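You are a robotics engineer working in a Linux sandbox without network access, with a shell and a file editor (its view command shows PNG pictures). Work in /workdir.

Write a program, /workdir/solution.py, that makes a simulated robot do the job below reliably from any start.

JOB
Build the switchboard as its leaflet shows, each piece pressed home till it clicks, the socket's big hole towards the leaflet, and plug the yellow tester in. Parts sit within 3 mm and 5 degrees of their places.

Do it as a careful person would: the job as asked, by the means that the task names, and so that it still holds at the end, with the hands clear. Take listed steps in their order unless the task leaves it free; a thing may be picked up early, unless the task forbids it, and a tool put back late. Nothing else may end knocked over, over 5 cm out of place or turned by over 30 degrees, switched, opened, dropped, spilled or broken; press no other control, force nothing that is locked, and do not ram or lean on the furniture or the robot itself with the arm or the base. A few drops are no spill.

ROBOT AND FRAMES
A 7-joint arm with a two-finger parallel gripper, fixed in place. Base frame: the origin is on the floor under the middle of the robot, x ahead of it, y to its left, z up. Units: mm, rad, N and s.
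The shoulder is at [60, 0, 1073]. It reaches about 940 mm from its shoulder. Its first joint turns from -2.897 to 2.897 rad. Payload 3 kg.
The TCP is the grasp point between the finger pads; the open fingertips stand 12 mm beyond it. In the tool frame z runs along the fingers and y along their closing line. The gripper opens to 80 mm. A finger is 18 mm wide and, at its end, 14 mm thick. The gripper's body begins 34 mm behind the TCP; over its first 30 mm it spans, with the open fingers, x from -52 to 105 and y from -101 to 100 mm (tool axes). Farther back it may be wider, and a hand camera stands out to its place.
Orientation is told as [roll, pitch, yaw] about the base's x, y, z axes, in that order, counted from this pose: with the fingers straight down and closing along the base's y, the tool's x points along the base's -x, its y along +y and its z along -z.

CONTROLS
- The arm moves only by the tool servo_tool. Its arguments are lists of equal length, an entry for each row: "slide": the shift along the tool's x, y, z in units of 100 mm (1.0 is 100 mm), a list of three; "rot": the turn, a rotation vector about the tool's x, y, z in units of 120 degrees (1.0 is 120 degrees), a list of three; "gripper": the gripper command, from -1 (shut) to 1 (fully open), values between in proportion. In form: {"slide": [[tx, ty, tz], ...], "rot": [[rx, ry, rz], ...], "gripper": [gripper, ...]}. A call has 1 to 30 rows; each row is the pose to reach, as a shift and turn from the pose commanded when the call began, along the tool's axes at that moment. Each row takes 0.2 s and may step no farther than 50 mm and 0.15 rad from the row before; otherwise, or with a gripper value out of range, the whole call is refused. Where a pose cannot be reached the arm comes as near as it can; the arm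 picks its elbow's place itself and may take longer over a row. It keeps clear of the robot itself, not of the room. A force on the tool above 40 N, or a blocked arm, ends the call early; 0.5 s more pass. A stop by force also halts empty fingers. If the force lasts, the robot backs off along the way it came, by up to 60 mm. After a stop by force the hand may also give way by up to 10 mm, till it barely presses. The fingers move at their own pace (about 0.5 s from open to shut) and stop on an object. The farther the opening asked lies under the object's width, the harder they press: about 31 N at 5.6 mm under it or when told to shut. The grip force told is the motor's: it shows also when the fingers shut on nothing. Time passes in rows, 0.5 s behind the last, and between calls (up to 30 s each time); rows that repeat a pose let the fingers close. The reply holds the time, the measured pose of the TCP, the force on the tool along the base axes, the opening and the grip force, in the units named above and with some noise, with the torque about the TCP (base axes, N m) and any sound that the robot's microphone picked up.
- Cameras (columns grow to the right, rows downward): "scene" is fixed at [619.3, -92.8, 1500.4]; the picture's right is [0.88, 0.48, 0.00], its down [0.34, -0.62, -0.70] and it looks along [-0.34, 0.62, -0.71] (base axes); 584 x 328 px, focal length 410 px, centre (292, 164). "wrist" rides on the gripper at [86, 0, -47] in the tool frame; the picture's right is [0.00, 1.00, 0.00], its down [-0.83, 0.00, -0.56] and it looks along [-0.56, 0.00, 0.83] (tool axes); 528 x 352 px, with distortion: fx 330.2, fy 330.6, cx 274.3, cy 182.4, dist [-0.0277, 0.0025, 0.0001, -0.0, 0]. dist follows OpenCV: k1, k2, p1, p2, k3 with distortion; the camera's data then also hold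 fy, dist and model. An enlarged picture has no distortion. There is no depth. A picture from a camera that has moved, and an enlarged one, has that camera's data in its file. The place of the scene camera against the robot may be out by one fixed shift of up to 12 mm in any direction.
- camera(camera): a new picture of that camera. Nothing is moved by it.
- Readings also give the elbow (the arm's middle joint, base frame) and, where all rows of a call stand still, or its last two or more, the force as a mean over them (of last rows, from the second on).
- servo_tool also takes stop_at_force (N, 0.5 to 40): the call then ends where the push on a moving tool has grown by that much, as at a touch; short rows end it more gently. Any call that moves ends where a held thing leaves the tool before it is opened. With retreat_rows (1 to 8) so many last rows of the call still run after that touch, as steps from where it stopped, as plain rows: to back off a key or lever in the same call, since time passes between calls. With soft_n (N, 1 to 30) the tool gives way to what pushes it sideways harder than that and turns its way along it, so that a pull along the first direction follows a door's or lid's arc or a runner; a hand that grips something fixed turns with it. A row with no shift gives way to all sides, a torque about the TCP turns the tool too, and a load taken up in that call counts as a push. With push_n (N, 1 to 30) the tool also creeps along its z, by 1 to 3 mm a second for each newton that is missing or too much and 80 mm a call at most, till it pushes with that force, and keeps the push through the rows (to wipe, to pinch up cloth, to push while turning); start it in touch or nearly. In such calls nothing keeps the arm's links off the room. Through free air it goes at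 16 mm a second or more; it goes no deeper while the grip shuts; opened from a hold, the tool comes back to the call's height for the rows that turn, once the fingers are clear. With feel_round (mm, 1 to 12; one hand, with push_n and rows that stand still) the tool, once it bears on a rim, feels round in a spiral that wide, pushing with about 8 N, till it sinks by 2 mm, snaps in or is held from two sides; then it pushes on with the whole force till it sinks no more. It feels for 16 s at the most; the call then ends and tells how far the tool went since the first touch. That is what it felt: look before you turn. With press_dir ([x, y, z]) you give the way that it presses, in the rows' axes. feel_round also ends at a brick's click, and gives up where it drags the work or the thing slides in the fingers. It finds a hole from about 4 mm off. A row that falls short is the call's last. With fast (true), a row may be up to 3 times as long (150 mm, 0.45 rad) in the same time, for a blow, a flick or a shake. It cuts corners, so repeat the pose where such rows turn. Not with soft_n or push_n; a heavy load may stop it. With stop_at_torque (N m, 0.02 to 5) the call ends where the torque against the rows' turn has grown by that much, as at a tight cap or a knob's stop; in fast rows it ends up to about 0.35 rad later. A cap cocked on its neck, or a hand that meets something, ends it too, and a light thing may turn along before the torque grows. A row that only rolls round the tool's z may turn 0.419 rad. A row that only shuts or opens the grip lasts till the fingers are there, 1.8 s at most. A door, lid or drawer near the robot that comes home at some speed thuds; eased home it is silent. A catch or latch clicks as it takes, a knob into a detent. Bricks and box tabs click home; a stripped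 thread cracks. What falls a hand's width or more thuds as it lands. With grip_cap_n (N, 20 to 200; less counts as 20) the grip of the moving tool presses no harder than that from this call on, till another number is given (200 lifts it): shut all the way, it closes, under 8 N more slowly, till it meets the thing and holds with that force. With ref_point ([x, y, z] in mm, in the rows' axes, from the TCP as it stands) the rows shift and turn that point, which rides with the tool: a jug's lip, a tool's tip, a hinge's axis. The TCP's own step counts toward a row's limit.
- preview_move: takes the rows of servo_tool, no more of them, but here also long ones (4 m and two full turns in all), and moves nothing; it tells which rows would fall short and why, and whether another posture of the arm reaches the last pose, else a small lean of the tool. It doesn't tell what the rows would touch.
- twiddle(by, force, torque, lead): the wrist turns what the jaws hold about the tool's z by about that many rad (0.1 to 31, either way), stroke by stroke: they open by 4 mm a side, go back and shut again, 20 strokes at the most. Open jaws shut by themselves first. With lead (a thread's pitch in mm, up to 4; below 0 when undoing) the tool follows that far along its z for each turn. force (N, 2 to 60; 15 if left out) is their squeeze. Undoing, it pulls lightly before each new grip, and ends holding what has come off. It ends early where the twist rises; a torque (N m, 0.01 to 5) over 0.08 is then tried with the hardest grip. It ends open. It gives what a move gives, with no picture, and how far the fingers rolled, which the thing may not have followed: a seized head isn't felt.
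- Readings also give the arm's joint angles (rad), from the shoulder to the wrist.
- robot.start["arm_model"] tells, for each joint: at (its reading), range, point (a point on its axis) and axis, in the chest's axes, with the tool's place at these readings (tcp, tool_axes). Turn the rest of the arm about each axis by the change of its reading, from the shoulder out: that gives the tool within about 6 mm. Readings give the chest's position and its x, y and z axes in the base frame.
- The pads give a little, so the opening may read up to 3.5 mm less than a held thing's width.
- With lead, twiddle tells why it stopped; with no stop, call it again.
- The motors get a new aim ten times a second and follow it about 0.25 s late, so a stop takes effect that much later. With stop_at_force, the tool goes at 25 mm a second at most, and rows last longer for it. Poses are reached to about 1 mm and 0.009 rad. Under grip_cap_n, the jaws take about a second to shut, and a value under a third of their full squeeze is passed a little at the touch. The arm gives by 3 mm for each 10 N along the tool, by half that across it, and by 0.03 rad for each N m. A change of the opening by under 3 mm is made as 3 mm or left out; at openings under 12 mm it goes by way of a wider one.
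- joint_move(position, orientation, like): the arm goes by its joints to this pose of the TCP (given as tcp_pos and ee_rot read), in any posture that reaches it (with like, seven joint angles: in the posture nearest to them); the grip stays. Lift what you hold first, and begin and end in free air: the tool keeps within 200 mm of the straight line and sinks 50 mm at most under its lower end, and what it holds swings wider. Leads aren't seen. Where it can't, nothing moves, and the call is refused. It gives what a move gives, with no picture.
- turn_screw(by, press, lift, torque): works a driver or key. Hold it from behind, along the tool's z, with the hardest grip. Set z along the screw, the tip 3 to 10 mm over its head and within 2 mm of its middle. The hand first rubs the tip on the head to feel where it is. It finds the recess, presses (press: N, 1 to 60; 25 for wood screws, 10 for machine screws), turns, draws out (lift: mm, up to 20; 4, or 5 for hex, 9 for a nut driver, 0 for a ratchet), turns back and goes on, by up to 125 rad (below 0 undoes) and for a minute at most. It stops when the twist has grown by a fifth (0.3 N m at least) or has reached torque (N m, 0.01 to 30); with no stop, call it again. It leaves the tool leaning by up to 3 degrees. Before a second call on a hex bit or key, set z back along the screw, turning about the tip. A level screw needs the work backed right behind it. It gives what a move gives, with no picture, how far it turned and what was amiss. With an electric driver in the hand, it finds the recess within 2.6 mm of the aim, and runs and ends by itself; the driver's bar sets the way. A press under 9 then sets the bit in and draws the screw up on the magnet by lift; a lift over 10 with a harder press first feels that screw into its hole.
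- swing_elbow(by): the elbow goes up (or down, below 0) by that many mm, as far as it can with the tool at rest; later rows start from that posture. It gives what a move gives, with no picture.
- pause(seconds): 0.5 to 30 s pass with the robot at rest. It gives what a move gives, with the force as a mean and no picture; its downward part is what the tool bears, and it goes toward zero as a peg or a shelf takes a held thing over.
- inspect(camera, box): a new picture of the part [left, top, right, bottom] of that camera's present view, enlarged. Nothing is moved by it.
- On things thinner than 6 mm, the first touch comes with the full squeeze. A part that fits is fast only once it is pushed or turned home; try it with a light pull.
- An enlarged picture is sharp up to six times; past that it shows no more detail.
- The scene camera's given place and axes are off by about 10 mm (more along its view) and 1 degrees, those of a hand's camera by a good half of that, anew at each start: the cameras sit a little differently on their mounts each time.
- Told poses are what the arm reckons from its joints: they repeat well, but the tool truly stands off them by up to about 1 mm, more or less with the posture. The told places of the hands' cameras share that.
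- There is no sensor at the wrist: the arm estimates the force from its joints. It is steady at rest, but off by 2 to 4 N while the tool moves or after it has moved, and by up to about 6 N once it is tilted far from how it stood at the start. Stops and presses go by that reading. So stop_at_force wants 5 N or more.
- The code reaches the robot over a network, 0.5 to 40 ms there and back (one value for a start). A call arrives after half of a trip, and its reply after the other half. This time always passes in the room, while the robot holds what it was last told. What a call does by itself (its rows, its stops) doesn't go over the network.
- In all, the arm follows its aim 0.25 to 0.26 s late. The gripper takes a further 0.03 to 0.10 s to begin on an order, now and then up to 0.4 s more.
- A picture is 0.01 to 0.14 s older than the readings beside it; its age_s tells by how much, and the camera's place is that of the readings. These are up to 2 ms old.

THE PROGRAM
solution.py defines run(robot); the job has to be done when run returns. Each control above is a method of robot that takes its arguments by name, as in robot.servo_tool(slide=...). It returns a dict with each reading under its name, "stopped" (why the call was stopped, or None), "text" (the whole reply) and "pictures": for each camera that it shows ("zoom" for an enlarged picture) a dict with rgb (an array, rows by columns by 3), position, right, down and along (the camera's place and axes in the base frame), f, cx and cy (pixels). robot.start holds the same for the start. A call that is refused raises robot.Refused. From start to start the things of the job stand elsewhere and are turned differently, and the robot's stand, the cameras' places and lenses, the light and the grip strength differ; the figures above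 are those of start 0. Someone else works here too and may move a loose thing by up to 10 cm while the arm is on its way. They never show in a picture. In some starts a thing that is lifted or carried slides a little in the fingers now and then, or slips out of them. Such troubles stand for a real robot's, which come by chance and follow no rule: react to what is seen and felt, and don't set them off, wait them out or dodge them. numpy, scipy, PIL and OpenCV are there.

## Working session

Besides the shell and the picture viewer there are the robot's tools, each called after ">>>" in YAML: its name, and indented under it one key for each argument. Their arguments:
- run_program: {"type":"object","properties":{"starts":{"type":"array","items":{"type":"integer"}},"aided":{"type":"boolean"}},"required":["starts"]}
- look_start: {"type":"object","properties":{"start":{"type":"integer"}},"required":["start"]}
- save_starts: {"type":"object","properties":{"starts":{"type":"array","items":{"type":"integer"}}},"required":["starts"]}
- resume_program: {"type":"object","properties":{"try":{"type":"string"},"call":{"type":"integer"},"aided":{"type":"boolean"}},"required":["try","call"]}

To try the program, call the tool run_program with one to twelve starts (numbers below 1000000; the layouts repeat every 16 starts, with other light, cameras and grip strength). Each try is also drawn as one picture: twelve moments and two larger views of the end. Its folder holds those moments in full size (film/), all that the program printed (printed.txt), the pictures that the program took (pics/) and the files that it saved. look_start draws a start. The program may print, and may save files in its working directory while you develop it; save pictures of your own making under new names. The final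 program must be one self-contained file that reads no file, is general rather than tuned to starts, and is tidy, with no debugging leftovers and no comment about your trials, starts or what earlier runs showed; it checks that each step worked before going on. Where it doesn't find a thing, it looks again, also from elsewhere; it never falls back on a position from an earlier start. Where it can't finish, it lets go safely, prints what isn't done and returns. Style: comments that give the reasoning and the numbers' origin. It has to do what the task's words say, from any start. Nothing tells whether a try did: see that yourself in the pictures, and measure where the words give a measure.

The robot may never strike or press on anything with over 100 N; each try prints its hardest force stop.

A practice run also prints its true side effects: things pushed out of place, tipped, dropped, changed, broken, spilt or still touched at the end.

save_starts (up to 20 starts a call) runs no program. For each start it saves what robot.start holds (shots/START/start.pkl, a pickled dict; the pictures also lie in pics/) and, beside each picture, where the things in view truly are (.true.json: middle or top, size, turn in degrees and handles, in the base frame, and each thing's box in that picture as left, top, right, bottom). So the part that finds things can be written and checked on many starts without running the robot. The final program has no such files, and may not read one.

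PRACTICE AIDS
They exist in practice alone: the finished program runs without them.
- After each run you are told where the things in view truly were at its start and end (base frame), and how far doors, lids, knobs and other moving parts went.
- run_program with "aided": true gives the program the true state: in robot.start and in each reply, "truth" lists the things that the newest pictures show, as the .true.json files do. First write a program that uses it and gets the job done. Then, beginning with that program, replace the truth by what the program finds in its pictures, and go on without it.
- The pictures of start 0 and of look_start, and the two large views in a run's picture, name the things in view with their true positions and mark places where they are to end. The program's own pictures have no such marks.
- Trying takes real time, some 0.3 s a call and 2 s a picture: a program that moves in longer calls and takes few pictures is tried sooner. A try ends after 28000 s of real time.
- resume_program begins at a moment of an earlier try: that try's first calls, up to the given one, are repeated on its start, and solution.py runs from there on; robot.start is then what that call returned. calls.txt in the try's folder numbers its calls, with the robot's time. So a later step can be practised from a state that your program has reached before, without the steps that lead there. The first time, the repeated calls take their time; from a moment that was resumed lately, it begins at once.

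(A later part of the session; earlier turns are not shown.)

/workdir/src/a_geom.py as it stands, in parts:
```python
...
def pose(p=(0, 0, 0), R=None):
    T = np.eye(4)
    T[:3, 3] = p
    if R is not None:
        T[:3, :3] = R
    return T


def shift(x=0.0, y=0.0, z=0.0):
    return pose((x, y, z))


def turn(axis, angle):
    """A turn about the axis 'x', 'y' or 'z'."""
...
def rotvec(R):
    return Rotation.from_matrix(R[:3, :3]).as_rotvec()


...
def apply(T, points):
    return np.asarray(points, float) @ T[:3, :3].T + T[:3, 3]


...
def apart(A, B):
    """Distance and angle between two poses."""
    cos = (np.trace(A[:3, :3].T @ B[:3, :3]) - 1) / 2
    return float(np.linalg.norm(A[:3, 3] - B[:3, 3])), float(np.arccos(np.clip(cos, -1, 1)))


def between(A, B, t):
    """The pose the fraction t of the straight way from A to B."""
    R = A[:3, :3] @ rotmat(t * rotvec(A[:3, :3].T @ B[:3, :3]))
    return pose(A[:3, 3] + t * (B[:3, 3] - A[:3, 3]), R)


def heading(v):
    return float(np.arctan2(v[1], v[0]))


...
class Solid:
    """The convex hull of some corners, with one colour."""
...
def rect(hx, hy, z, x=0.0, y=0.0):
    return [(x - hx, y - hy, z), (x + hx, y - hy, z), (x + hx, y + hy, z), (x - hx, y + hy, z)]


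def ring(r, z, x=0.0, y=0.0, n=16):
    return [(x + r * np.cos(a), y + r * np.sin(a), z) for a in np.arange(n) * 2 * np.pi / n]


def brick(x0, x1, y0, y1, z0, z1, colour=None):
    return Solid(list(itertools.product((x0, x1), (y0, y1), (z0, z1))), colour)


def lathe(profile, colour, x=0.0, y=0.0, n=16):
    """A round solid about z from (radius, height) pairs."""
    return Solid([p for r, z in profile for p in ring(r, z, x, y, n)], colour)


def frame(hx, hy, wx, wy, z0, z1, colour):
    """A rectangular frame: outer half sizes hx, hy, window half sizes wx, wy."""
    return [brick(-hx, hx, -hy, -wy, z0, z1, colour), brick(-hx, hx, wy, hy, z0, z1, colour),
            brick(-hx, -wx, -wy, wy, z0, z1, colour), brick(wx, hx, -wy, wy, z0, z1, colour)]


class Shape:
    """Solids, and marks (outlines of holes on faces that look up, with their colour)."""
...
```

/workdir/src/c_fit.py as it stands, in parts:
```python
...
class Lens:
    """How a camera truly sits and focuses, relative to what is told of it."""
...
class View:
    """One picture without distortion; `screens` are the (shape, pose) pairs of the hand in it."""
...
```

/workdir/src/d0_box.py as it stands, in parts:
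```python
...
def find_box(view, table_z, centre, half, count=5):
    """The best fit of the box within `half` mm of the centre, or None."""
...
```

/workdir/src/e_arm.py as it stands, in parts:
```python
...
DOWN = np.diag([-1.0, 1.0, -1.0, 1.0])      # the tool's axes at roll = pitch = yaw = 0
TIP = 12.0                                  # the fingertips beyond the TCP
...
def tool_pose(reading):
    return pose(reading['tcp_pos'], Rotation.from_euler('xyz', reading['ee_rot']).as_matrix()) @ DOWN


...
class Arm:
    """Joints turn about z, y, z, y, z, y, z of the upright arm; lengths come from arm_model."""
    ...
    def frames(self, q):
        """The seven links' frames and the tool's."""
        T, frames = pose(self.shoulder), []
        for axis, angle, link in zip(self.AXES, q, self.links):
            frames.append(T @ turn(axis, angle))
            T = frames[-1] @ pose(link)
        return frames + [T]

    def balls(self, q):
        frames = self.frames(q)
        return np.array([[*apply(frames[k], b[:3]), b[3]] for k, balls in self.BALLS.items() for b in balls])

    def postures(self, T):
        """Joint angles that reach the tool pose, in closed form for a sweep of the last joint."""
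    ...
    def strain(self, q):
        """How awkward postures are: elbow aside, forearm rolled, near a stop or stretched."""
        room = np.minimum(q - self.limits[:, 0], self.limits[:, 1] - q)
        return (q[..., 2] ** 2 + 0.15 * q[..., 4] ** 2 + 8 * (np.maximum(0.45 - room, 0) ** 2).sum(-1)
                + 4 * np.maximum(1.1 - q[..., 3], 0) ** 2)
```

View /workdir/pics/a.png

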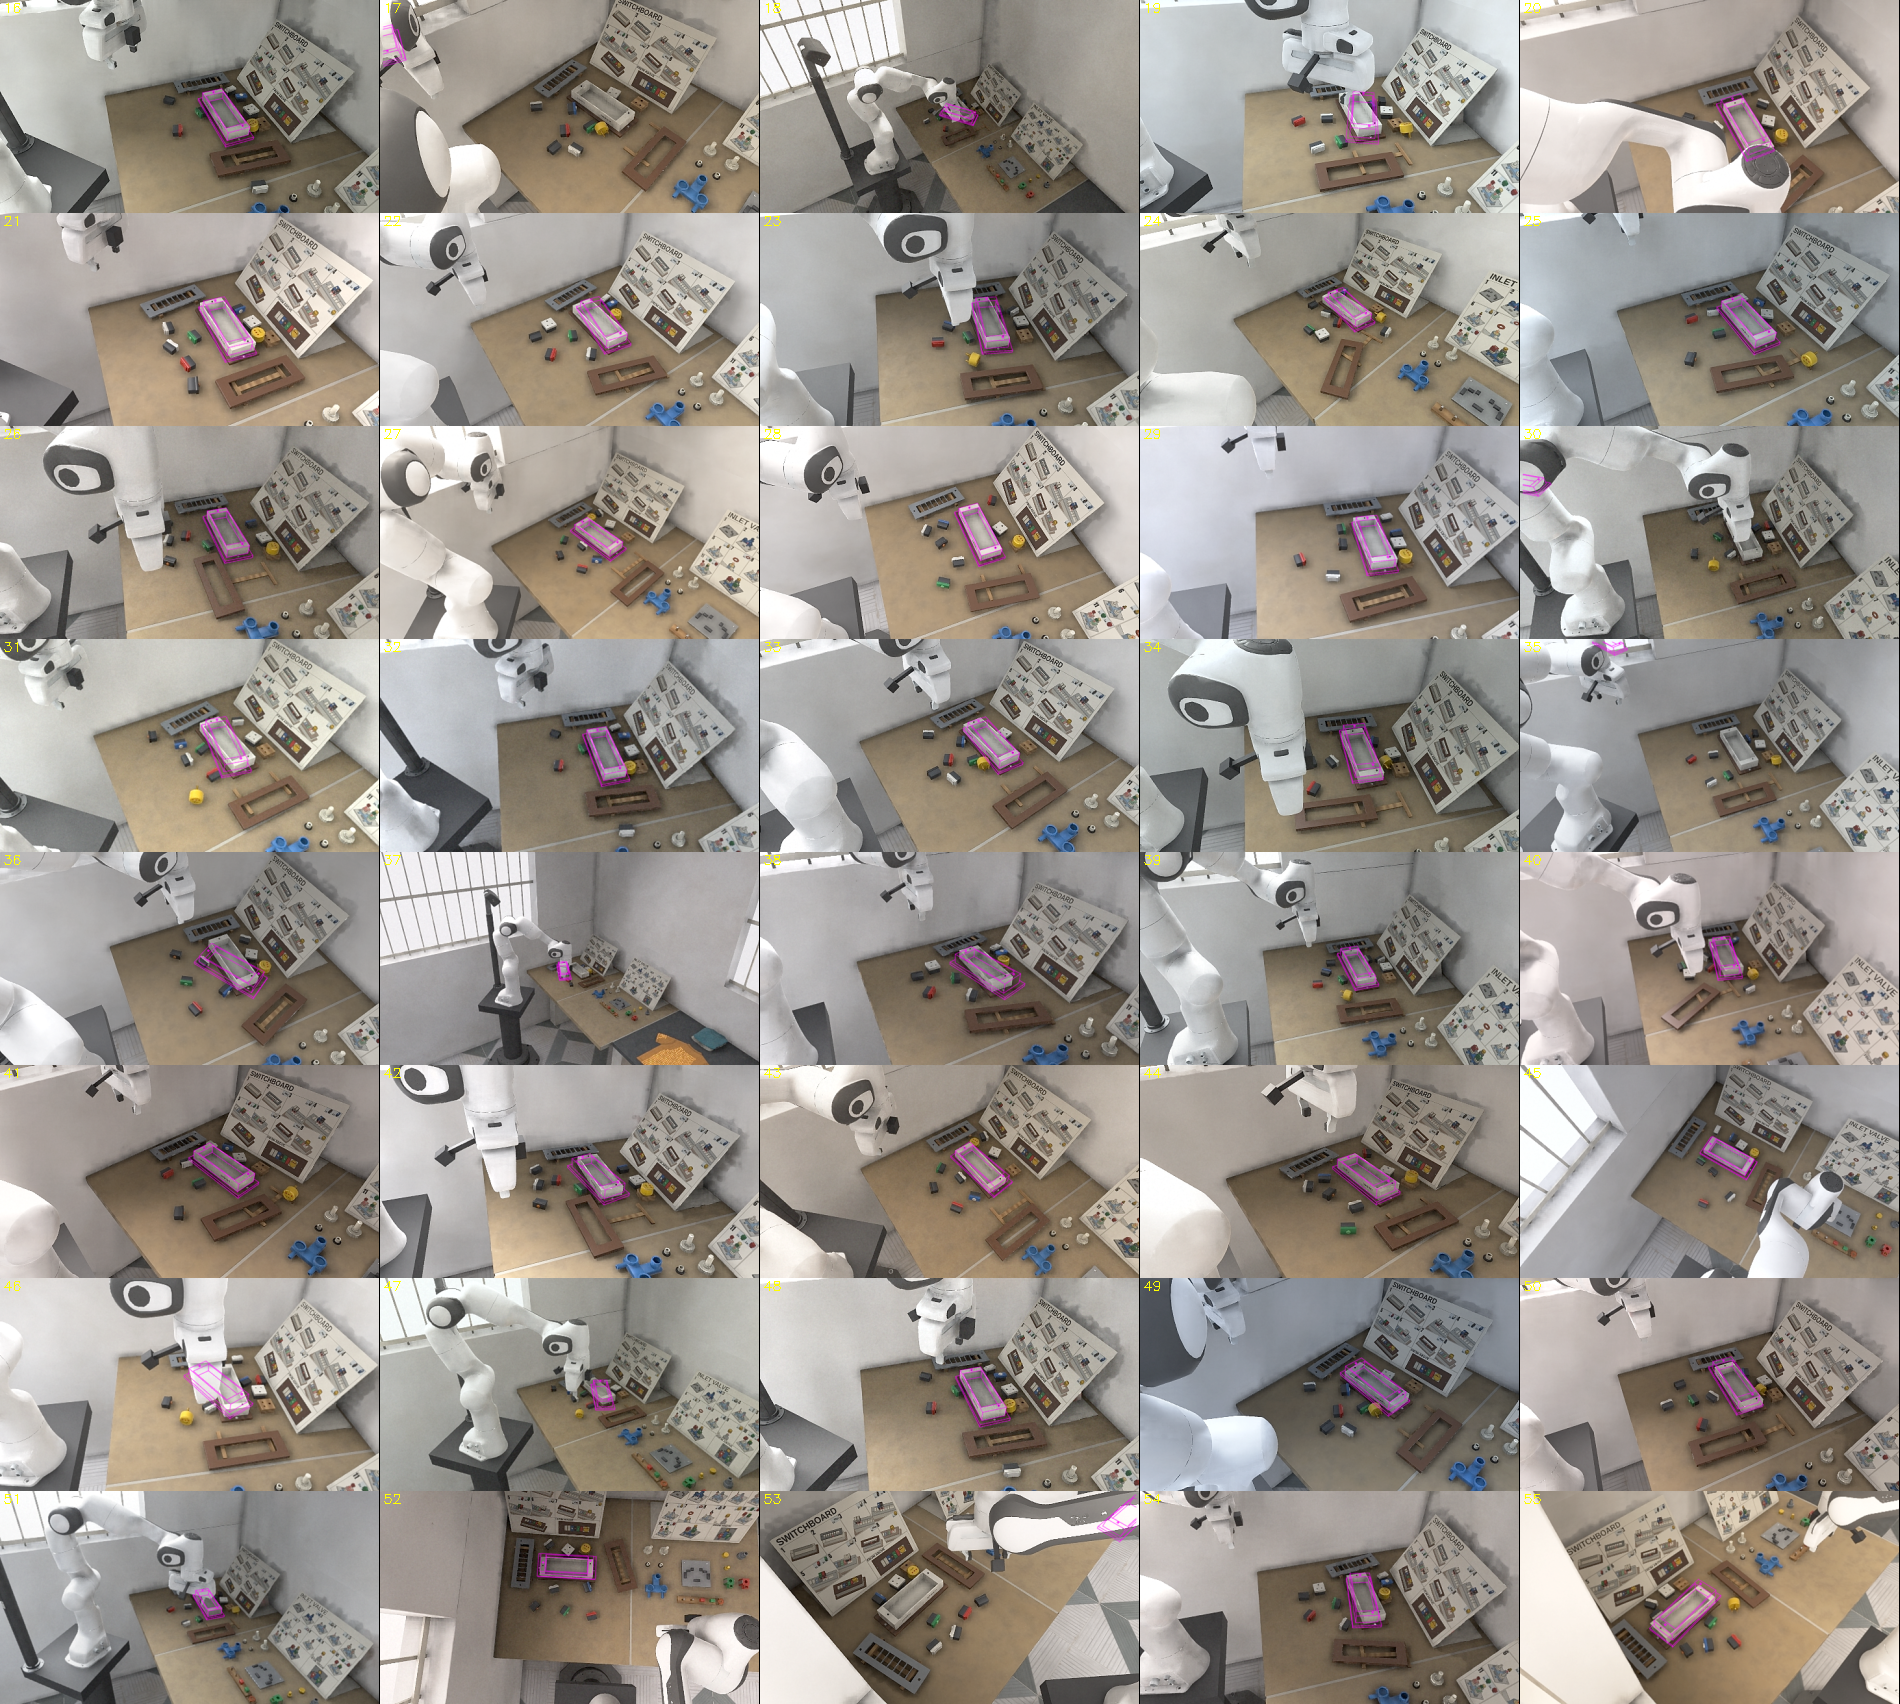

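```bash
cd /workdir; cat >> src/e_arm.py <<'E'

def skin(solids, spacing):
    """Points all over the solids' surfaces, about `spacing` mm apart."""
    points = []
    for solid in solids:
        for a, b, c in solid.corners[ConvexHull(solid.corners).simplices]:
            n = int(max(np.linalg.norm(b - a), np.linalg.norm(c - a), np.linalg.norm(c - b)) / spacing * 1.5) + 1
            i, j = np.triu_indices(n + 1)
            points.append(a + np.outer(i / n, b - a) + np.outer((n - j) / n, c - a))
    points = np.vstack(points)
    thinned = points[np.unique(np.floor(points / spacing), axis=0, return_index=True)[1]]
    return np.vstack([thinned] + [s.corners for s in solids])


# The hand in tool axes: stated sizes, completed from pictures and from touching a table with it.
# The finger is the one on +y, with its pad at y = 0.
FINGER = Shape([Solid(rect(9, 7.25, TIP, y=7.25) + rect(10.5, 13.25, -24, y=13.25) + rect(10.5, 13.25, -36, y=13.25))])
HAND = Shape([Solid(rect(19, 98, -34) + rect(26, 102, -64) + rect(32, 104, -100) + rect(32, 104, -150)),
              brick(-53, -25, -45, 45, -90, -44),                                     # block on its back
              Solid([(x, y, z) for x, z in ((99, -42), (74, -54), (90, -78), (107, -62)) for y in (-14, 14)]),
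              Solid([(x, y, z) for x, z in ((85, -60), (90, -75), (25, -82), (25, -100)) for y in (-7, 7)]),
              lathe([(47, -100), (47, -165)], None)], step=50)
FINGER_SKIN, HAND_SKIN = skin(FINGER.solids, 3.5), skin(HAND.solids, 7.0)
CAMERA = pose((86, 0, -47), np.column_stack([(0, 1, 0), (-0.8271, 0, -0.562), (-0.562, 0, 0.8271)]))


def finger_poses(opening):
    return [turn('z', a) @ shift(y=opening / 2) for a in (0, np.pi)]


def finger_points(opening):
    return np.vstack([apply(T, FINGER_SKIN) for T in finger_poses(opening)])


def hand_points(opening):
    return np.vstack([finger_points(opening), HAND_SKIN])


class Terrain:
    """Heights of all that stands on the table, on a raster in the table's frame.

    A pose that is clear of it can always be left, and reached, straight up.
    """
    CELL = 1.5
    XS, YS = np.arange(-520, 720, CELL), np.arange(-640, 420, CELL)
    MARGINS = (1.5, 3.0, 4.5, 7.5, 12.0, 18.0)
    BARE = -1000.0

    def __init__(self, table, heights=None, things=()):
        self.table, self.back = table, inv(table)
        self.heights = (np.full((len(self.YS), len(self.XS)), self.BARE, np.float32)
                        if heights is None else heights.copy())
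        for shape, T in things:
            for solid in shape.solids:
                self._draw(solid, self.back @ T)
        self.grown, grown, last = [], self.heights, 0.0
        for margin in self.MARGINS:
            size = 2 * int(round((margin - last) / self.CELL)) + 1
            grown, last = cv2.dilate(grown, cv2.getStructuringElement(cv2.MORPH_ELLIPSE, (size, size))), margin
            self.grown.append(grown)

    def _draw(self, solid, T):
        i, j = self.cells(apply(T, solid.corners))
        rows, cols = slice(i.min(), i.max() + 1), slice(j.min(), j.max() + 1)
        normals = solid.planes[:, :3] @ T[:3, :3].T
        offsets = solid.planes[:, 3] - normals @ T[:3, 3] - 0.4
        nz = np.where(np.abs(normals[:, 2]) < 1e-6, 1e-6, normals[:, 2])
        z = -(self.XS[cols, None] * normals[:, 0] + self.YS[rows, None, None] * normals[:, 1] + offsets) / nz
        top, bottom = z[..., nz > 0].min(-1), z[..., nz < 0].max(-1)
        self.heights[rows, cols] = np.maximum(self.heights[rows, cols], np.where(top > bottom, top, self.BARE))

    @classmethod
    def cells(cls, local):
        return tuple(np.clip((local[..., k] - axis[0]) / cls.CELL + 0.5, 0, len(axis) - 1).astype(int)
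                     for k, axis in ((1, cls.YS), (0, cls.XS)))

    def height_at(self, points):
        """The top of what stands under the points, in the base frame."""
        return self.table[2, 3] + np.maximum(self.heights[self.cells(apply(self.back, points))], 0)

    def room(self, points, T=np.eye(4)):
        """The largest margin (mm) that the points keep from all things; the bare table is none of them."""
        local = apply(self.back @ T, points)
        cells, z, kept = self.cells(local), local[:, 2], 0.0
        for margin, grown in zip(self.MARGINS, self.grown):
            if (grown[cells] + 0.7 * margin > z).any():
                break
            kept = margin
        return kept

    def clears_balls(self, balls, margin=10.0):
        rim = np.vstack([ring(1, 0, n=12), ring(0.7, -0.7, n=8), [(0, 0, -1)]])
        points = (balls[:, None, :3] + (balls[:, None, 3:] + margin) * rim).reshape(-1, 3)
        return bool((points[:, 2] > self.height_at(points)).all())

E
cat > src/g_hand.py <<'E'
# ======================================================================
# Driving the robot
# ======================================================================
class Trouble(Exception):
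    """A step did not go as planned; the scene has to be looked at anew."""


class Hand:
    """The robot's controls in base-frame terms."""

    def __init__(self, robot):
        self.robot, self.reading = robot, robot.start
        self.arm, self.lens = Arm(robot.start), Lens()
        self.asked = 80.0               # the opening last asked for
        self.clicks = 0

    @property
    def T(self):
        return tool_pose(self.reading)

    @property
    def q(self):
        return np.array(self.reading['joint angles'], float)

    @property
    def opening(self):
        return float(self.reading['grip_width'])

    @property
    def force(self):
        return np.array(self.reading['contact_force'], float)

    def _note(self, reply):
        self.reading = reply
        self.clicks += reply['text'].count('click')
        return reply['stopped']

    def rows(self, poses, **options):
        """Run through poses given in the tool's present axes; tells why the call stopped, if it did."""
        return self._note(self.robot.servo_tool(
            slide=[(T[:3, 3] / 100).tolist() for T in poses],
            rot=[(rotvec(T) / deg(120)).tolist() for T in poses],
            gripper=[float(np.clip(self.asked / 40 - 1, -1, 1))] * len(poses), **options))

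    def line(self, T, step=20.0, **options):
        """Go straight to a pose, in rows of `step` mm."""
        goal = inv(self.T) @ T
        distance, angle = apart(np.eye(4), goal)
        n = int(np.clip(np.ceil(max(distance / step, angle / 0.1)), 1, 30))
        return self.rows([between(np.eye(4), goal, (k + 1) / n) for k in range(n)], **options)

    def settle(self, T):
        """Take out what the arm falls short of a pose by."""
        for _ in range(3):
            distance, angle = apart(self.T, T)
            if distance < 0.3 and angle < 0.003:
                break
            self.line(T)

    def jump(self, q):
        """Go by the joints to a posture."""
        T = self.arm.frames(q)[-1]
        angles = Rotation.from_matrix((T @ DOWN)[:3, :3]).as_euler('xyz')
        return self._note(self.robot.joint_move(position=T[:3, 3].tolist(), orientation=angles.tolist(),
                                                like=q.tolist()))

    def set_opening(self, opening):
        self.asked = float(np.clip(opening, 0, 80))
        return self.rows([np.eye(4)])

    def wait(self, seconds=0.5):
        return self._note(self.robot.pause(seconds=seconds))

    def picture(self, points=None, border=10.0):
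        """A picture of the hand camera, enlarged to the points and `border` mm round them."""
        lens = self.robot.start['pictures']['wrist']
        size = np.array(lens['rgb'].shape[1::-1])
        low, high = np.zeros(2), size
        if points is not None:
            c = apply(inv(self.T @ CAMERA @ self.lens.offset), points)
            depth = np.maximum(c[:, 2:], 20.0)
            uv = c[:, :2] / depth * lens['f'] + [lens['cx'], lens['cy']]
            half = (uv.max(0) - uv.min(0)) / 2 + border * lens['f'] / depth.min()
            half = size / 2 * np.clip((half / size * 2).max(), 1 / 6, 1)
            middle = np.clip((uv.max(0) + uv.min(0)) / 2, half, size - half)
            low, high = middle - half, middle + half
        reply = self.robot.inspect(camera='wrist', box=[int(round(v)) for v in (*low, *high)])
        fingers = [(FINGER, self.T @ T) for T in finger_poses(self.opening)]
        return View(reply['pictures']['zoom'], self.lens, fingers)

E
cat > dev/survey1.py <<'E'
import pickle
LOG=[]
def run(robot):
    h=Hand(robot); A=h.arm
    def pic(tag,pts=None):
        v=h.picture(pts); LOG.append(dict(tag=tag,pic=dict(rgb=v.rgb,position=v.told[:3,3],right=v.told[:3,0],down=v.told[:3,1],along=v.told[:3,2],f=v.told_f,cx=v.centre[0]+.5,cy=v.centre[1]+.5),T=h.T,opening=h.opening,q=h.q)); return v
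    def go(T):
        Q=A.postures(T)
        if not len(Q): print('no ik'); return False
        q=Q[(A.strain(Q)+0.05*((Q-h.q)**2).sum(1)).argmin()]
        s=h.jump(q); print('go',s,np.round(q,2),np.abs(h.q-q).max().round(3),np.round(apart(h.T,T),3),h.reading['time']); return True
    az=heading(h.T[:3,3]-A.shoulder)
    best=(None,0)
    for d in (0,-55,55):
        T=pose(A.shoulder+[370*np.cos(az),370*np.sin(az),90])@turn('z',az+deg(d))@DOWN
        go(T); v=pic('search')
        f,sc=find_box(v,720,apply(T,(-300,0,0)),600,3)
        if f: print(d,f.T[:3,3].round(),np.degrees(heading(f.T[:3,0])).round(1),round(f.support,2),round(sc,2))
        if sc>best[1]: best=(f,sc)
    B=best[0].T
    if best[1]>0.3:
        yaw=heading(B[:3,1]); B=pose(B[:3,3])@turn('z',yaw-np.pi/2)
        def view(p,a,pitch,D):
            C=pose(apply(B,p))@turn('z',yaw+deg(a))@turn('y',deg(pitch))@DOWN@pose(R=CAMERA[:3,:3])@shift(z=-D)
            return go(C@inv(CAMERA))
        for a,p,D in ((0,12,300),(-80,15,270),(80,15,270),(0,-10,230)):
            if view((0,0,0),a,p,D): pic('box',apply(B,BOX.corners))
        for p,a,pitch,D in (((-100,-190,-50),0,28,380),((140,-190,-50),0,28,380),((170,30,-50),-20,14,400),((0,70,-50),0,10,380),((-150,20,-50),30,10,400)):
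            if view(p,a,pitch,D): pic('survey')
    pickle.dump(LOG,open('log.pkl','wb'))
E
cat src/*.py dev/survey1.py > solution.py; python3 -c "
import time;t=time.time()
exec(open('solution.py').read());print(time.time()-t,len(FINGER_SKIN),len(HAND_SKIN))"
```

```text
0.6497023105621338 422 2832
```

>>> run_program:
  starts: [0,3]

```text
start 0: the program ran to its end; ended at 9 s after 6 calls; force stops 0; side effects: none; picture: runs/010_start0/film.png
truly, at the start (base frame, mm): module grid middle [240.0, 776.0, 737.0], turned 44.0 degrees; light switch middle [609.0, 365.0, 731.0], turned 125.0 degrees; light switch middle [377.0, 769.0, 737.0], turned -32.0 degrees; bell button middle [432.0, 743.0, 737.0], turned -51.0 degrees; circuit breaker middle [169.0, 609.0, 731.0], turned -83.0 degrees; pilot lamp module middle [318.0, 596.0, 731.0], turned 54.0 degrees; power switch middle [282.0, 469.0, 731.0], turned -153.0 degrees; three-pin module middle [492.0, 678.0, 735.0], turned 142.0 degrees; cover plate middle [553.0, 458.0, 732.0], turned -140.0 degrees; socket tester middle [524.0, 590.0, 743.0], turned -130.0 degrees
truly, at the end (base frame, mm): module grid middle [240.0, 776.0, 737.0], turned 44.0 degrees; light switch middle [609.0, 365.0, 731.0], turned 125.0 degrees; light switch middle [377.0, 769.0, 737.0], turned -32.0 degrees; bell button middle [432.0, 743.0, 737.0], turned -51.0 degrees; circuit breaker middle [169.0, 609.0, 731.0], turned -83.0 degrees; pilot lamp module middle [318.0, 596.0, 731.0], turned 54.0 degrees; power switch middle [282.0, 469.0, 731.0], turned -153.0 degrees; three-pin module middle [492.0, 678.0, 735.0], turned 142.0 degrees; cover plate middle [553.0, 458.0, 732.0], turned -140.0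 degrees; socket tester middle [524.0, 590.0, 743.0], turned -130.0 degrees
go None [ 1.85 -0.6  -0.    2.41 -0.    1.33  0.  ] 0.056 [0.296 0.003] 2.9
0 [ 360. 1138.  770.] -15.8 0.03 0.0
go None [ 1.83 -0.6   0.01  2.41  0.01  1.33  0.95] 0.068 [0.409 0.007] 5.5
-55 [434. 601. 778.] -45.1 0.31 0.22
go None [ 1.87 -0.6  -0.02  2.41 -0.01  1.33 -0.95] 0.034 [0.454 0.006] 9.4

start 3: the program ran to its end; ended at 9 s after 6 calls; force stops 0; side effects: none; picture: runs/010_start3/film.png
truly, at the start (base frame, mm): module grid middle [778.0, -203.0, 737.0], turned -46.0 degrees; light switch middle [423.0, -331.0, 731.0], turned 57.0 degrees; light switch middle [576.0, -276.0, 731.0], turned -146.0 degrees; bell button middle [736.0, -383.0, 731.0], turned 134.0 degrees; circuit breaker middle [793.0, -408.0, 731.0], turned -63.0 degrees; pilot lamp module middle [487.0, -385.0, 731.0], turned -38.0 degrees; power switch middle [508.0, -194.0, 731.0], turned 67.0 degrees; three-pin module middle [715.0, -458.0, 735.0], turned -155.0 degrees; cover plate middle [402.0, -490.0, 729.0], turned -48.0 degrees; socket tester middle [641.0, -559.0, 742.0], turned 143.0 degrees; plunger middle [187.0, -668.0, 739.0], turned -135.0 degrees; plunger middle [159.0, -697.0, 739.0], turned -135.0 degrees; valve body middle [312.0, -623.0, 740.0], turned -135.0 degrees; red terminal cap middle [127.0, -728.0, 738.0], turned -135.0 degrees; small parts board middle [127.0, -728.0, 727.0], turned -135.0 degrees
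truly, at the end (base frame, mm): module grid middle [778.0, -203.0, 737.0], turned -46.0 degrees; light switch middle [423.0, -331.0, 731.0], turned 57.0 degrees; light switch middle [576.0, -276.0, 731.0], turned -146.0 degrees; bell button middle [736.0, -383.0, 731.0], turned 134.0 degrees; circuit breaker middle [793.0, -408.0, 731.0], turned -63.0 degrees; pilot lamp module middle [487.0, -385.0, 731.0], turned -38.0 degrees; power switch middle [508.0, -194.0, 731.0], turned 67.0 degrees; three-pin module middle [715.0, -458.0, 735.0], turned -155.0 degrees; cover plate middle [402.0, -490.0, 729.0], turned -48.0 degrees; socket tester middle [641.0, -559.0, 742.0], turned 143.0 degrees
go None [-1.46 -0.6   0.04  2.41  0.02  1.33 -0.02] 0.041 [0.562 0.004] 2.6
0 [ 705. -986.  770.] -60.7 0.3 0.27
go None [-1.43 -0.6   0.01  2.41  0.01  1.33  0.95] 0.027 [0.317 0.003] 5.2
-55 [ 231. -810.  769.] 173.7 0.09 0.01
go None [-1.33 -0.6  -0.07  2.41 -0.04  1.33 -0.92] 0.009 [0.274 0.004] 9.0
55 [ 641. -374.  771.] -125.2 0.16 0.06
```

```bash
cd /workdir; ls -la . src dev runs; wc -l src/*.py dev/*.py
```

```text
.:
total 72
drwxr-xr-x  8 agent agent  4096 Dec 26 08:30 .
drwxr-xr-x 22 root  root   4096 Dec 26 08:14 ..
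drwxr-xr-x  2 agent agent  4096 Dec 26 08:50 dev
drwxr-xr-x  2 agent agent  4096 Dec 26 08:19 pics
drwxr-xr-x 10 agent agent  4096 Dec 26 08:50 runs
drwxr-xr-x 58 agent agent  4096 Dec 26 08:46 shots
-rw-r--r--  1 agent agent 37829 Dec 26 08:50 solution.py
drwxr-xr-x  2 agent agent  4096 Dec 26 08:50 src
drwxr-xr-x  3 agent agent  4096 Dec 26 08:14 start0

dev:
total 56
drwxr-xr-x 2 agent agent 4096 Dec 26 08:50 .
drwxr-xr-x 8 agent agent 4096 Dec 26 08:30 ..
-rw-r--r-- 1 agent agent 2272 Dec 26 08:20 base0.py
-rw-r--r-- 1 agent agent 1248 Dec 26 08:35 cal1.py
-rw-r--r-- 1 agent agent 3147 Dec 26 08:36 cal2.py
-rw-r--r-- 1 agent agent  560 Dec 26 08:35 cal7.pkl
-rw-r--r-- 1 agent agent  637 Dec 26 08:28 kin0.py
-rw-r--r-- 1 agent agent  871 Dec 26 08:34 lib.py
-rw-r--r-- 1 agent agent 3427 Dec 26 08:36 metro.py
-rw-r--r-- 1 agent agent  943 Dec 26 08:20 mont.py
-rw-r--r-- 1 agent agent 1685 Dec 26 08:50 survey1.py
-rw-r--r-- 1 agent agent  495 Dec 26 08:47 t_box.py
-rw-r--r-- 1 agent agent  356 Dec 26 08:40 t_ik.py
-rw-r--r-- 1 agent agent 1627 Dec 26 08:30 tri.py

runs:
total 40
drwxr-xr-x 10 agent agent 4096 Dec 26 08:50 .
drwxr-xr-x  8 agent agent 4096 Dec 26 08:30 ..
drwxr-xr-x  3 agent agent 4096 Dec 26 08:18 002_start1
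drwxr-xr-x  4 agent agent 4096 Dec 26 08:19 003_start1
drwxr-xr-x  4 agent agent 4096 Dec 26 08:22 004_start1
drwxr-xr-x  4 agent agent 4096 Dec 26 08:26 005_start1
drwxr-xr-x  4 agent agent 4096 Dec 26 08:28 006_start10
drwxr-xr-x  4 agent agent 4096 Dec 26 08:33 007_start6
drwxr-xr-x  4 agent agent 4096 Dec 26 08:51 010_start0
drwxr-xr-x  4 agent agent 4096 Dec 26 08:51 010_start3

src:
total 52
drwxr-xr-x 2 agent agent 4096 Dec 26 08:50 .
drwxr-xr-x 8 agent agent 4096 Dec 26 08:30 ..
-rw-r--r-- 1 agent agent 6349 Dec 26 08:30 a_geom.py
-rw-r--r-- 1 agent agent 3068 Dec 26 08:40 b_shapes.py
-rw-r--r-- 1 agent agent 9969 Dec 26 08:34 c_fit.py
-rw-r--r-- 1 agent agent 3891 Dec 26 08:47 d0_box.py
-rw-r--r-- 1 agent agent 9178 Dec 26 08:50 e_arm.py
-rw-r--r-- 1 agent agent 3689 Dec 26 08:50 g_hand.py
  177 src/a_geom.py
   56 src/b_shapes.py
  212 src/c_fit.py
   72 src/d0_box.py
  180 src/e_arm.py
   90 src/g_hand.py
   41 dev/base0.py
   22 dev/cal1.py
   32 dev/cal2.py
   13 dev/kin0.py
   15 dev/lib.py
   63 dev/metro.py
   15 dev/mont.py
   30 dev/survey1.py
    9 dev/t_box.py
    6 dev/t_ik.py
   26 dev/tri.py
 1059 total
```

```bash
cd /workdir; cat src/a_geom.py src/b_shapes.py
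```

```text
import itertools
import cv2
import numpy as np
from scipy import ndimage
from scipy.spatial import ConvexHull
from scipy.spatial.transform import Rotation

# ======================================================================
# Poses: 4 x 4 matrices, lengths in mm
# ======================================================================
UP = np.array([0.0, 0.0, 1.0])
deg = np.radians


def pose(p=(0, 0, 0), R=None):
    T = np.eye(4)
    T[:3, 3] = p
    if R is not None:
        T[:3, :3] = R
    return T


def shift(x=0.0, y=0.0, z=0.0):
    return pose((x, y, z))


def turn(axis, angle):
    """A turn about the axis 'x', 'y' or 'z'."""
    i, j = {'x': (1, 2), 'y': (2, 0), 'z': (0, 1)}[axis]
    T = np.eye(4)
    T[i, i] = T[j, j] = np.cos(angle)
    T[j, i] = np.sin(angle)
    T[i, j] = -T[j, i]
    return T


def rotmat(rotvec):
    return cv2.Rodrigues(np.array(rotvec, float))[0]


def rotvec(R):
    return Rotation.from_matrix(R[:3, :3]).as_rotvec()


def inv(T):
    return pose(-T[:3, :3].T @ T[:3, 3], T[:3, :3].T)


def apply(T, points):
    return np.asarray(points, float) @ T[:3, :3].T + T[:3, 3]


def raised(T, dz):
    return shift(z=dz) @ T


def unit(v):
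    return v / (np.linalg.norm(v, axis=-1, keepdims=True) + 1e-12)


def angle_between(a, b):
    return float(np.arccos(np.clip(unit(a) @ unit(b), -1, 1)))


def apart(A, B):
    """Distance and angle between two poses."""
    cos = (np.trace(A[:3, :3].T @ B[:3, :3]) - 1) / 2
    return float(np.linalg.norm(A[:3, 3] - B[:3, 3])), float(np.arccos(np.clip(cos, -1, 1)))


def between(A, B, t):
    """The pose the fraction t of the straight way from A to B."""
    R = A[:3, :3] @ rotmat(t * rotvec(A[:3, :3].T @ B[:3, :3]))
    return pose(A[:3, 3] + t * (B[:3, 3] - A[:3, 3]), R)


def heading(v):
    return float(np.arctan2(v[1], v[0]))


def wrap(a):
    return (a + np.pi) % (2 * np.pi) - np.pi


# ======================================================================
# Shapes: unions of convex solids, used both for seeing and for planning
# ======================================================================
class Solid:
    """The convex hull of some corners, with one colour."""

    def __init__(self, corners, colour=None):
        self.corners = np.array(corners, float)
        self.colour = colour
        hull = ConvexHull(self.corners)
        eq = hull.equations
        self.planes = eq[np.unique(eq.round(4) + 0.0, axis=0, return_index=True)[1]]
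        self.edges = []         # (end, end, normal, normal)
        for i, neighbours in enumerate(hull.neighbors):
            for j in neighbours:
                if j > i and eq[i, :3] @ eq[j, :3] < 0.9995:
                    a, b = np.intersect1d(hull.simplices[i], hull.simplices[j])
                    self.edges.append((self.corners[a], self.corners[b], eq[i, :3], eq[j, :3]))

    def distance(self, points):
        """A lower bound of the distance to the solid; below 0 inside it."""
        return (points @ self.planes[:, :3].T + self.planes[:, 3]).max(-1)

    def blocks(self, points, eye):
        """Whether the solid stands between each point and the eye."""
        d = points @ self.planes[:, :3].T + self.planes[:, 3] + 0.05
        rate = self.planes[:, :3] @ eye + self.planes[:, 3] + 0.05 - d
        t = -d / np.where(np.abs(rate) < 1e-9, 1e-9, rate)
        enter = np.where(rate < 0, t, 0).max(1)
        leave = np.where(rate >= 0, t, 1).min(1)
        return np.maximum(enter, 0) < np.minimum(leave, 1)


def rect(hx, hy, z, x=0.0, y=0.0):
    return [(x - hx, y - hy, z), (x + hx, y - hy, z), (x + hx, y + hy, z), (x - hx, y + hy, z)]


def ring(r, z, x=0.0, y=0.0, n=16):
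    return [(x + r * np.cos(a), y + r * np.sin(a), z) for a in np.arange(n) * 2 * np.pi / n]


def brick(x0, x1, y0, y1, z0, z1, colour=None):
    return Solid(list(itertools.product((x0, x1), (y0, y1), (z0, z1))), colour)


def lathe(profile, colour, x=0.0, y=0.0, n=16):
    """A round solid about z from (radius, height) pairs."""
    return Solid([p for r, z in profile for p in ring(r, z, x, y, n)], colour)


def frame(hx, hy, wx, wy, z0, z1, colour):
    """A rectangular frame: outer half sizes hx, hy, window half sizes wx, wy."""
    return [brick(-hx, hx, -hy, -wy, z0, z1, colour), brick(-hx, hx, wy, hy, z0, z1, colour),
            brick(-hx, -wx, -wy, wy, z0, z1, colour), brick(wx, hx, -wy, wy, z0, z1, colour)]


class Shape:
    """Solids, and marks (outlines of holes on faces that look up, with their colour)."""

    def __init__(self, solids, marks=(), step=3.0):
        self.solids = solids
        self.marks = [(np.array(outline, float), colour) for outline, colour in marks]
        self.corners = np.vstack([s.corners for s in solids])
        self.low, self.high = self.corners.min(0), self.corners.max(0)
        self.middle = (self.low + self.high) / 2
        self.radius = float(np.linalg.norm(self.corners - self.middle, axis=1).max())
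        edges = [e for s in solids for e in s.edges]
        for outline, _ in self.marks:
            edges += [(a, b, UP, UP) for a, b in zip(outline, np.roll(outline, 1, 0))]
        rows = []
        for a, b, n1, n2 in edges:
            length = np.linalg.norm(b - a)
            n = max(1, int(round(length / step)))
            rows += [np.r_[a + (b - a) * (k + 0.5) / n, (b - a) / length, n1, n2, length / n]
                     for k in range(n)]
        rows = np.array(rows)
        p, n1, n2 = rows[:, 0:3], rows[:, 6:9], rows[:, 9:12]
        # Where two solids meet flush, the seam is no edge.
        buried1 = self.distance(p + 0.1 * n1 - 0.05 * n2) < 0
        buried2 = self.distance(p + 0.1 * n2 - 0.05 * n1) < 0
        hollow = self.distance(p + 0.1 * (n1 + n2)) < 0
        rows = rows[np.where(buried1 | buried2, hollow & (buried1 ^ buried2), True)]
        self.points, self.tangents, self.n1, self.n2 = (rows[:, k:k + 3] for k in (0, 3, 6, 9))
        self.lengths = rows[:, 12]
        # Facets of a round face (under 35 degrees apart) only show as its outline.
        cos = (self.n1 * self.n2).sum(1)
        self.sharp = (cos < np.cos(deg(35))) | (cos > 0.9999)

    def distance(self, points):
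        return np.min([s.distance(points) for s in self.solids], axis=0)

    def blocks(self, points, eye):
        return np.any([s.blocks(points, eye) for s in self.solids], axis=0)
# ======================================================================
# The kit. Sizes were measured in calibrated close-ups, to about 0.3 mm.
# In the board's frame the origin is the middle of the box's rim, x runs
# from the light switches to the socket and y points at the leaflet.
# ======================================================================
BOX_HEIGHT = 49.5               # the rim above the table
PITCH = 22.8                    # from one window of the grid to the next
GRID_TOP = 6.0
FLANGE = (22.7, 31.0)           # a module's face plate: lower and upper side above its foot
PEGS = ((-106.0, 0.0), (106.0, 20.0))
# The socket's holes and the tester's pins: x, y, radius and length of the pin.
PINS = ((0.0, 12.5, 3.5, 20.6), (9.53, -9.72, 2.5, 15.9), (-9.53, -9.72, 2.5, 15.9))
TESTER_RADIUS, TESTER_TOP = 21.0, 28.0

BOX = Shape(frame(119, 42, 96, 38, -39, 0, 'white')
            + [brick(-96, 96, -38, 38, -39, -33, 'white'),
               brick(-135, 135, -54, 54, -BOX_HEIGHT, -39, 'brown')]
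            + [lathe([(2.9, 0), (2.9, 3.2), (1.9, 4.3)], 'dark', x, y) for x, y in PEGS])
GRID = Shape(frame(119, 42, 90, 21.2, 0, GRID_TOP, 'grey')
             + [brick(x - 1.2, x + 1.2, -21.2, 21.2, 0, GRID_TOP, 'grey') for x in PITCH * np.arange(-3, 3)],
             [(rect(3.5, 3.5, GRID_TOP, x, y), 'dark') for x, y in PEGS])
COVER = Shape(frame(123, 46, 92.8, 23.5, 6, 12, 'brown') + frame(123, 46, 120, 43, 0, 6, 'brown'))
TESTER = Shape([lathe([(20, 0), (TESTER_RADIUS, 1), (TESTER_RADIUS, 25), (18, TESTER_TOP)], 'yellow', n=32)]
               + [lathe([(r - 0.9, -length), (r, 1.2 - length), (r, 0)], 'yellow', x, y, 12)
                  for x, y, r, length in PINS]
               + [lathe([(2.5, TESTER_TOP), (2.5, TESTER_TOP + 0.8)], 'red', x, 8, 12) for x in (-10, 0, 10)],
               step=2)
PIN_BLOCK = Shape([brick(-24, 24, -24, 24, 0, 23, 'wood')],
                  [(ring(r + 0.8, 23, x, y), 'dark') for x, y, r, _ in PINS])


def module(half_width, colour, extras=(), marks=()):
    """A dark body with a chamfered foot under a face plate that is 45 mm long."""
    x, y = half_width - 1.35, 20.8
    body = Solid(rect(x - 2, y - 2, 0) + rect(x, y, 2.2) + rect(x, y, FLANGE[0]), 'dark')
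    plate = brick(-half_width, half_width, -22.5, 22.5, *FLANGE, colour)
    return Shape([body, plate, *extras], marks, step=2)


def rocker(colour):
    """Two wedges; the higher one points at the leaflet."""
    return [Solid([(x, v, z) for x in (-8.5, 8.5) for v, z in ((0, 31), (0, 33), (y, 31), (y, top))], colour)
            for y, top in ((-17, 34.0), (17, 35.1))]


def button(radius, colour):
    return [lathe([(radius, 31), (radius, 33.4), (radius - 0.8, 34.2)], colour)]


SWITCH = module(11.1, 'white', rocker('white'))
BELL = module(11.1, 'blue', button(7.3, 'white'))
BREAKER = module(11.1, 'dark', button(5, 'orange'))
LAMP = module(11.1, 'green', button(6, 'green'))
POWER = module(11.1, 'red', rocker('red'))
SOCKET = module(22.5, 'white', marks=[(ring(r + 0.35, 31, x, y), 'dark') for x, y, r, _ in PINS])
```

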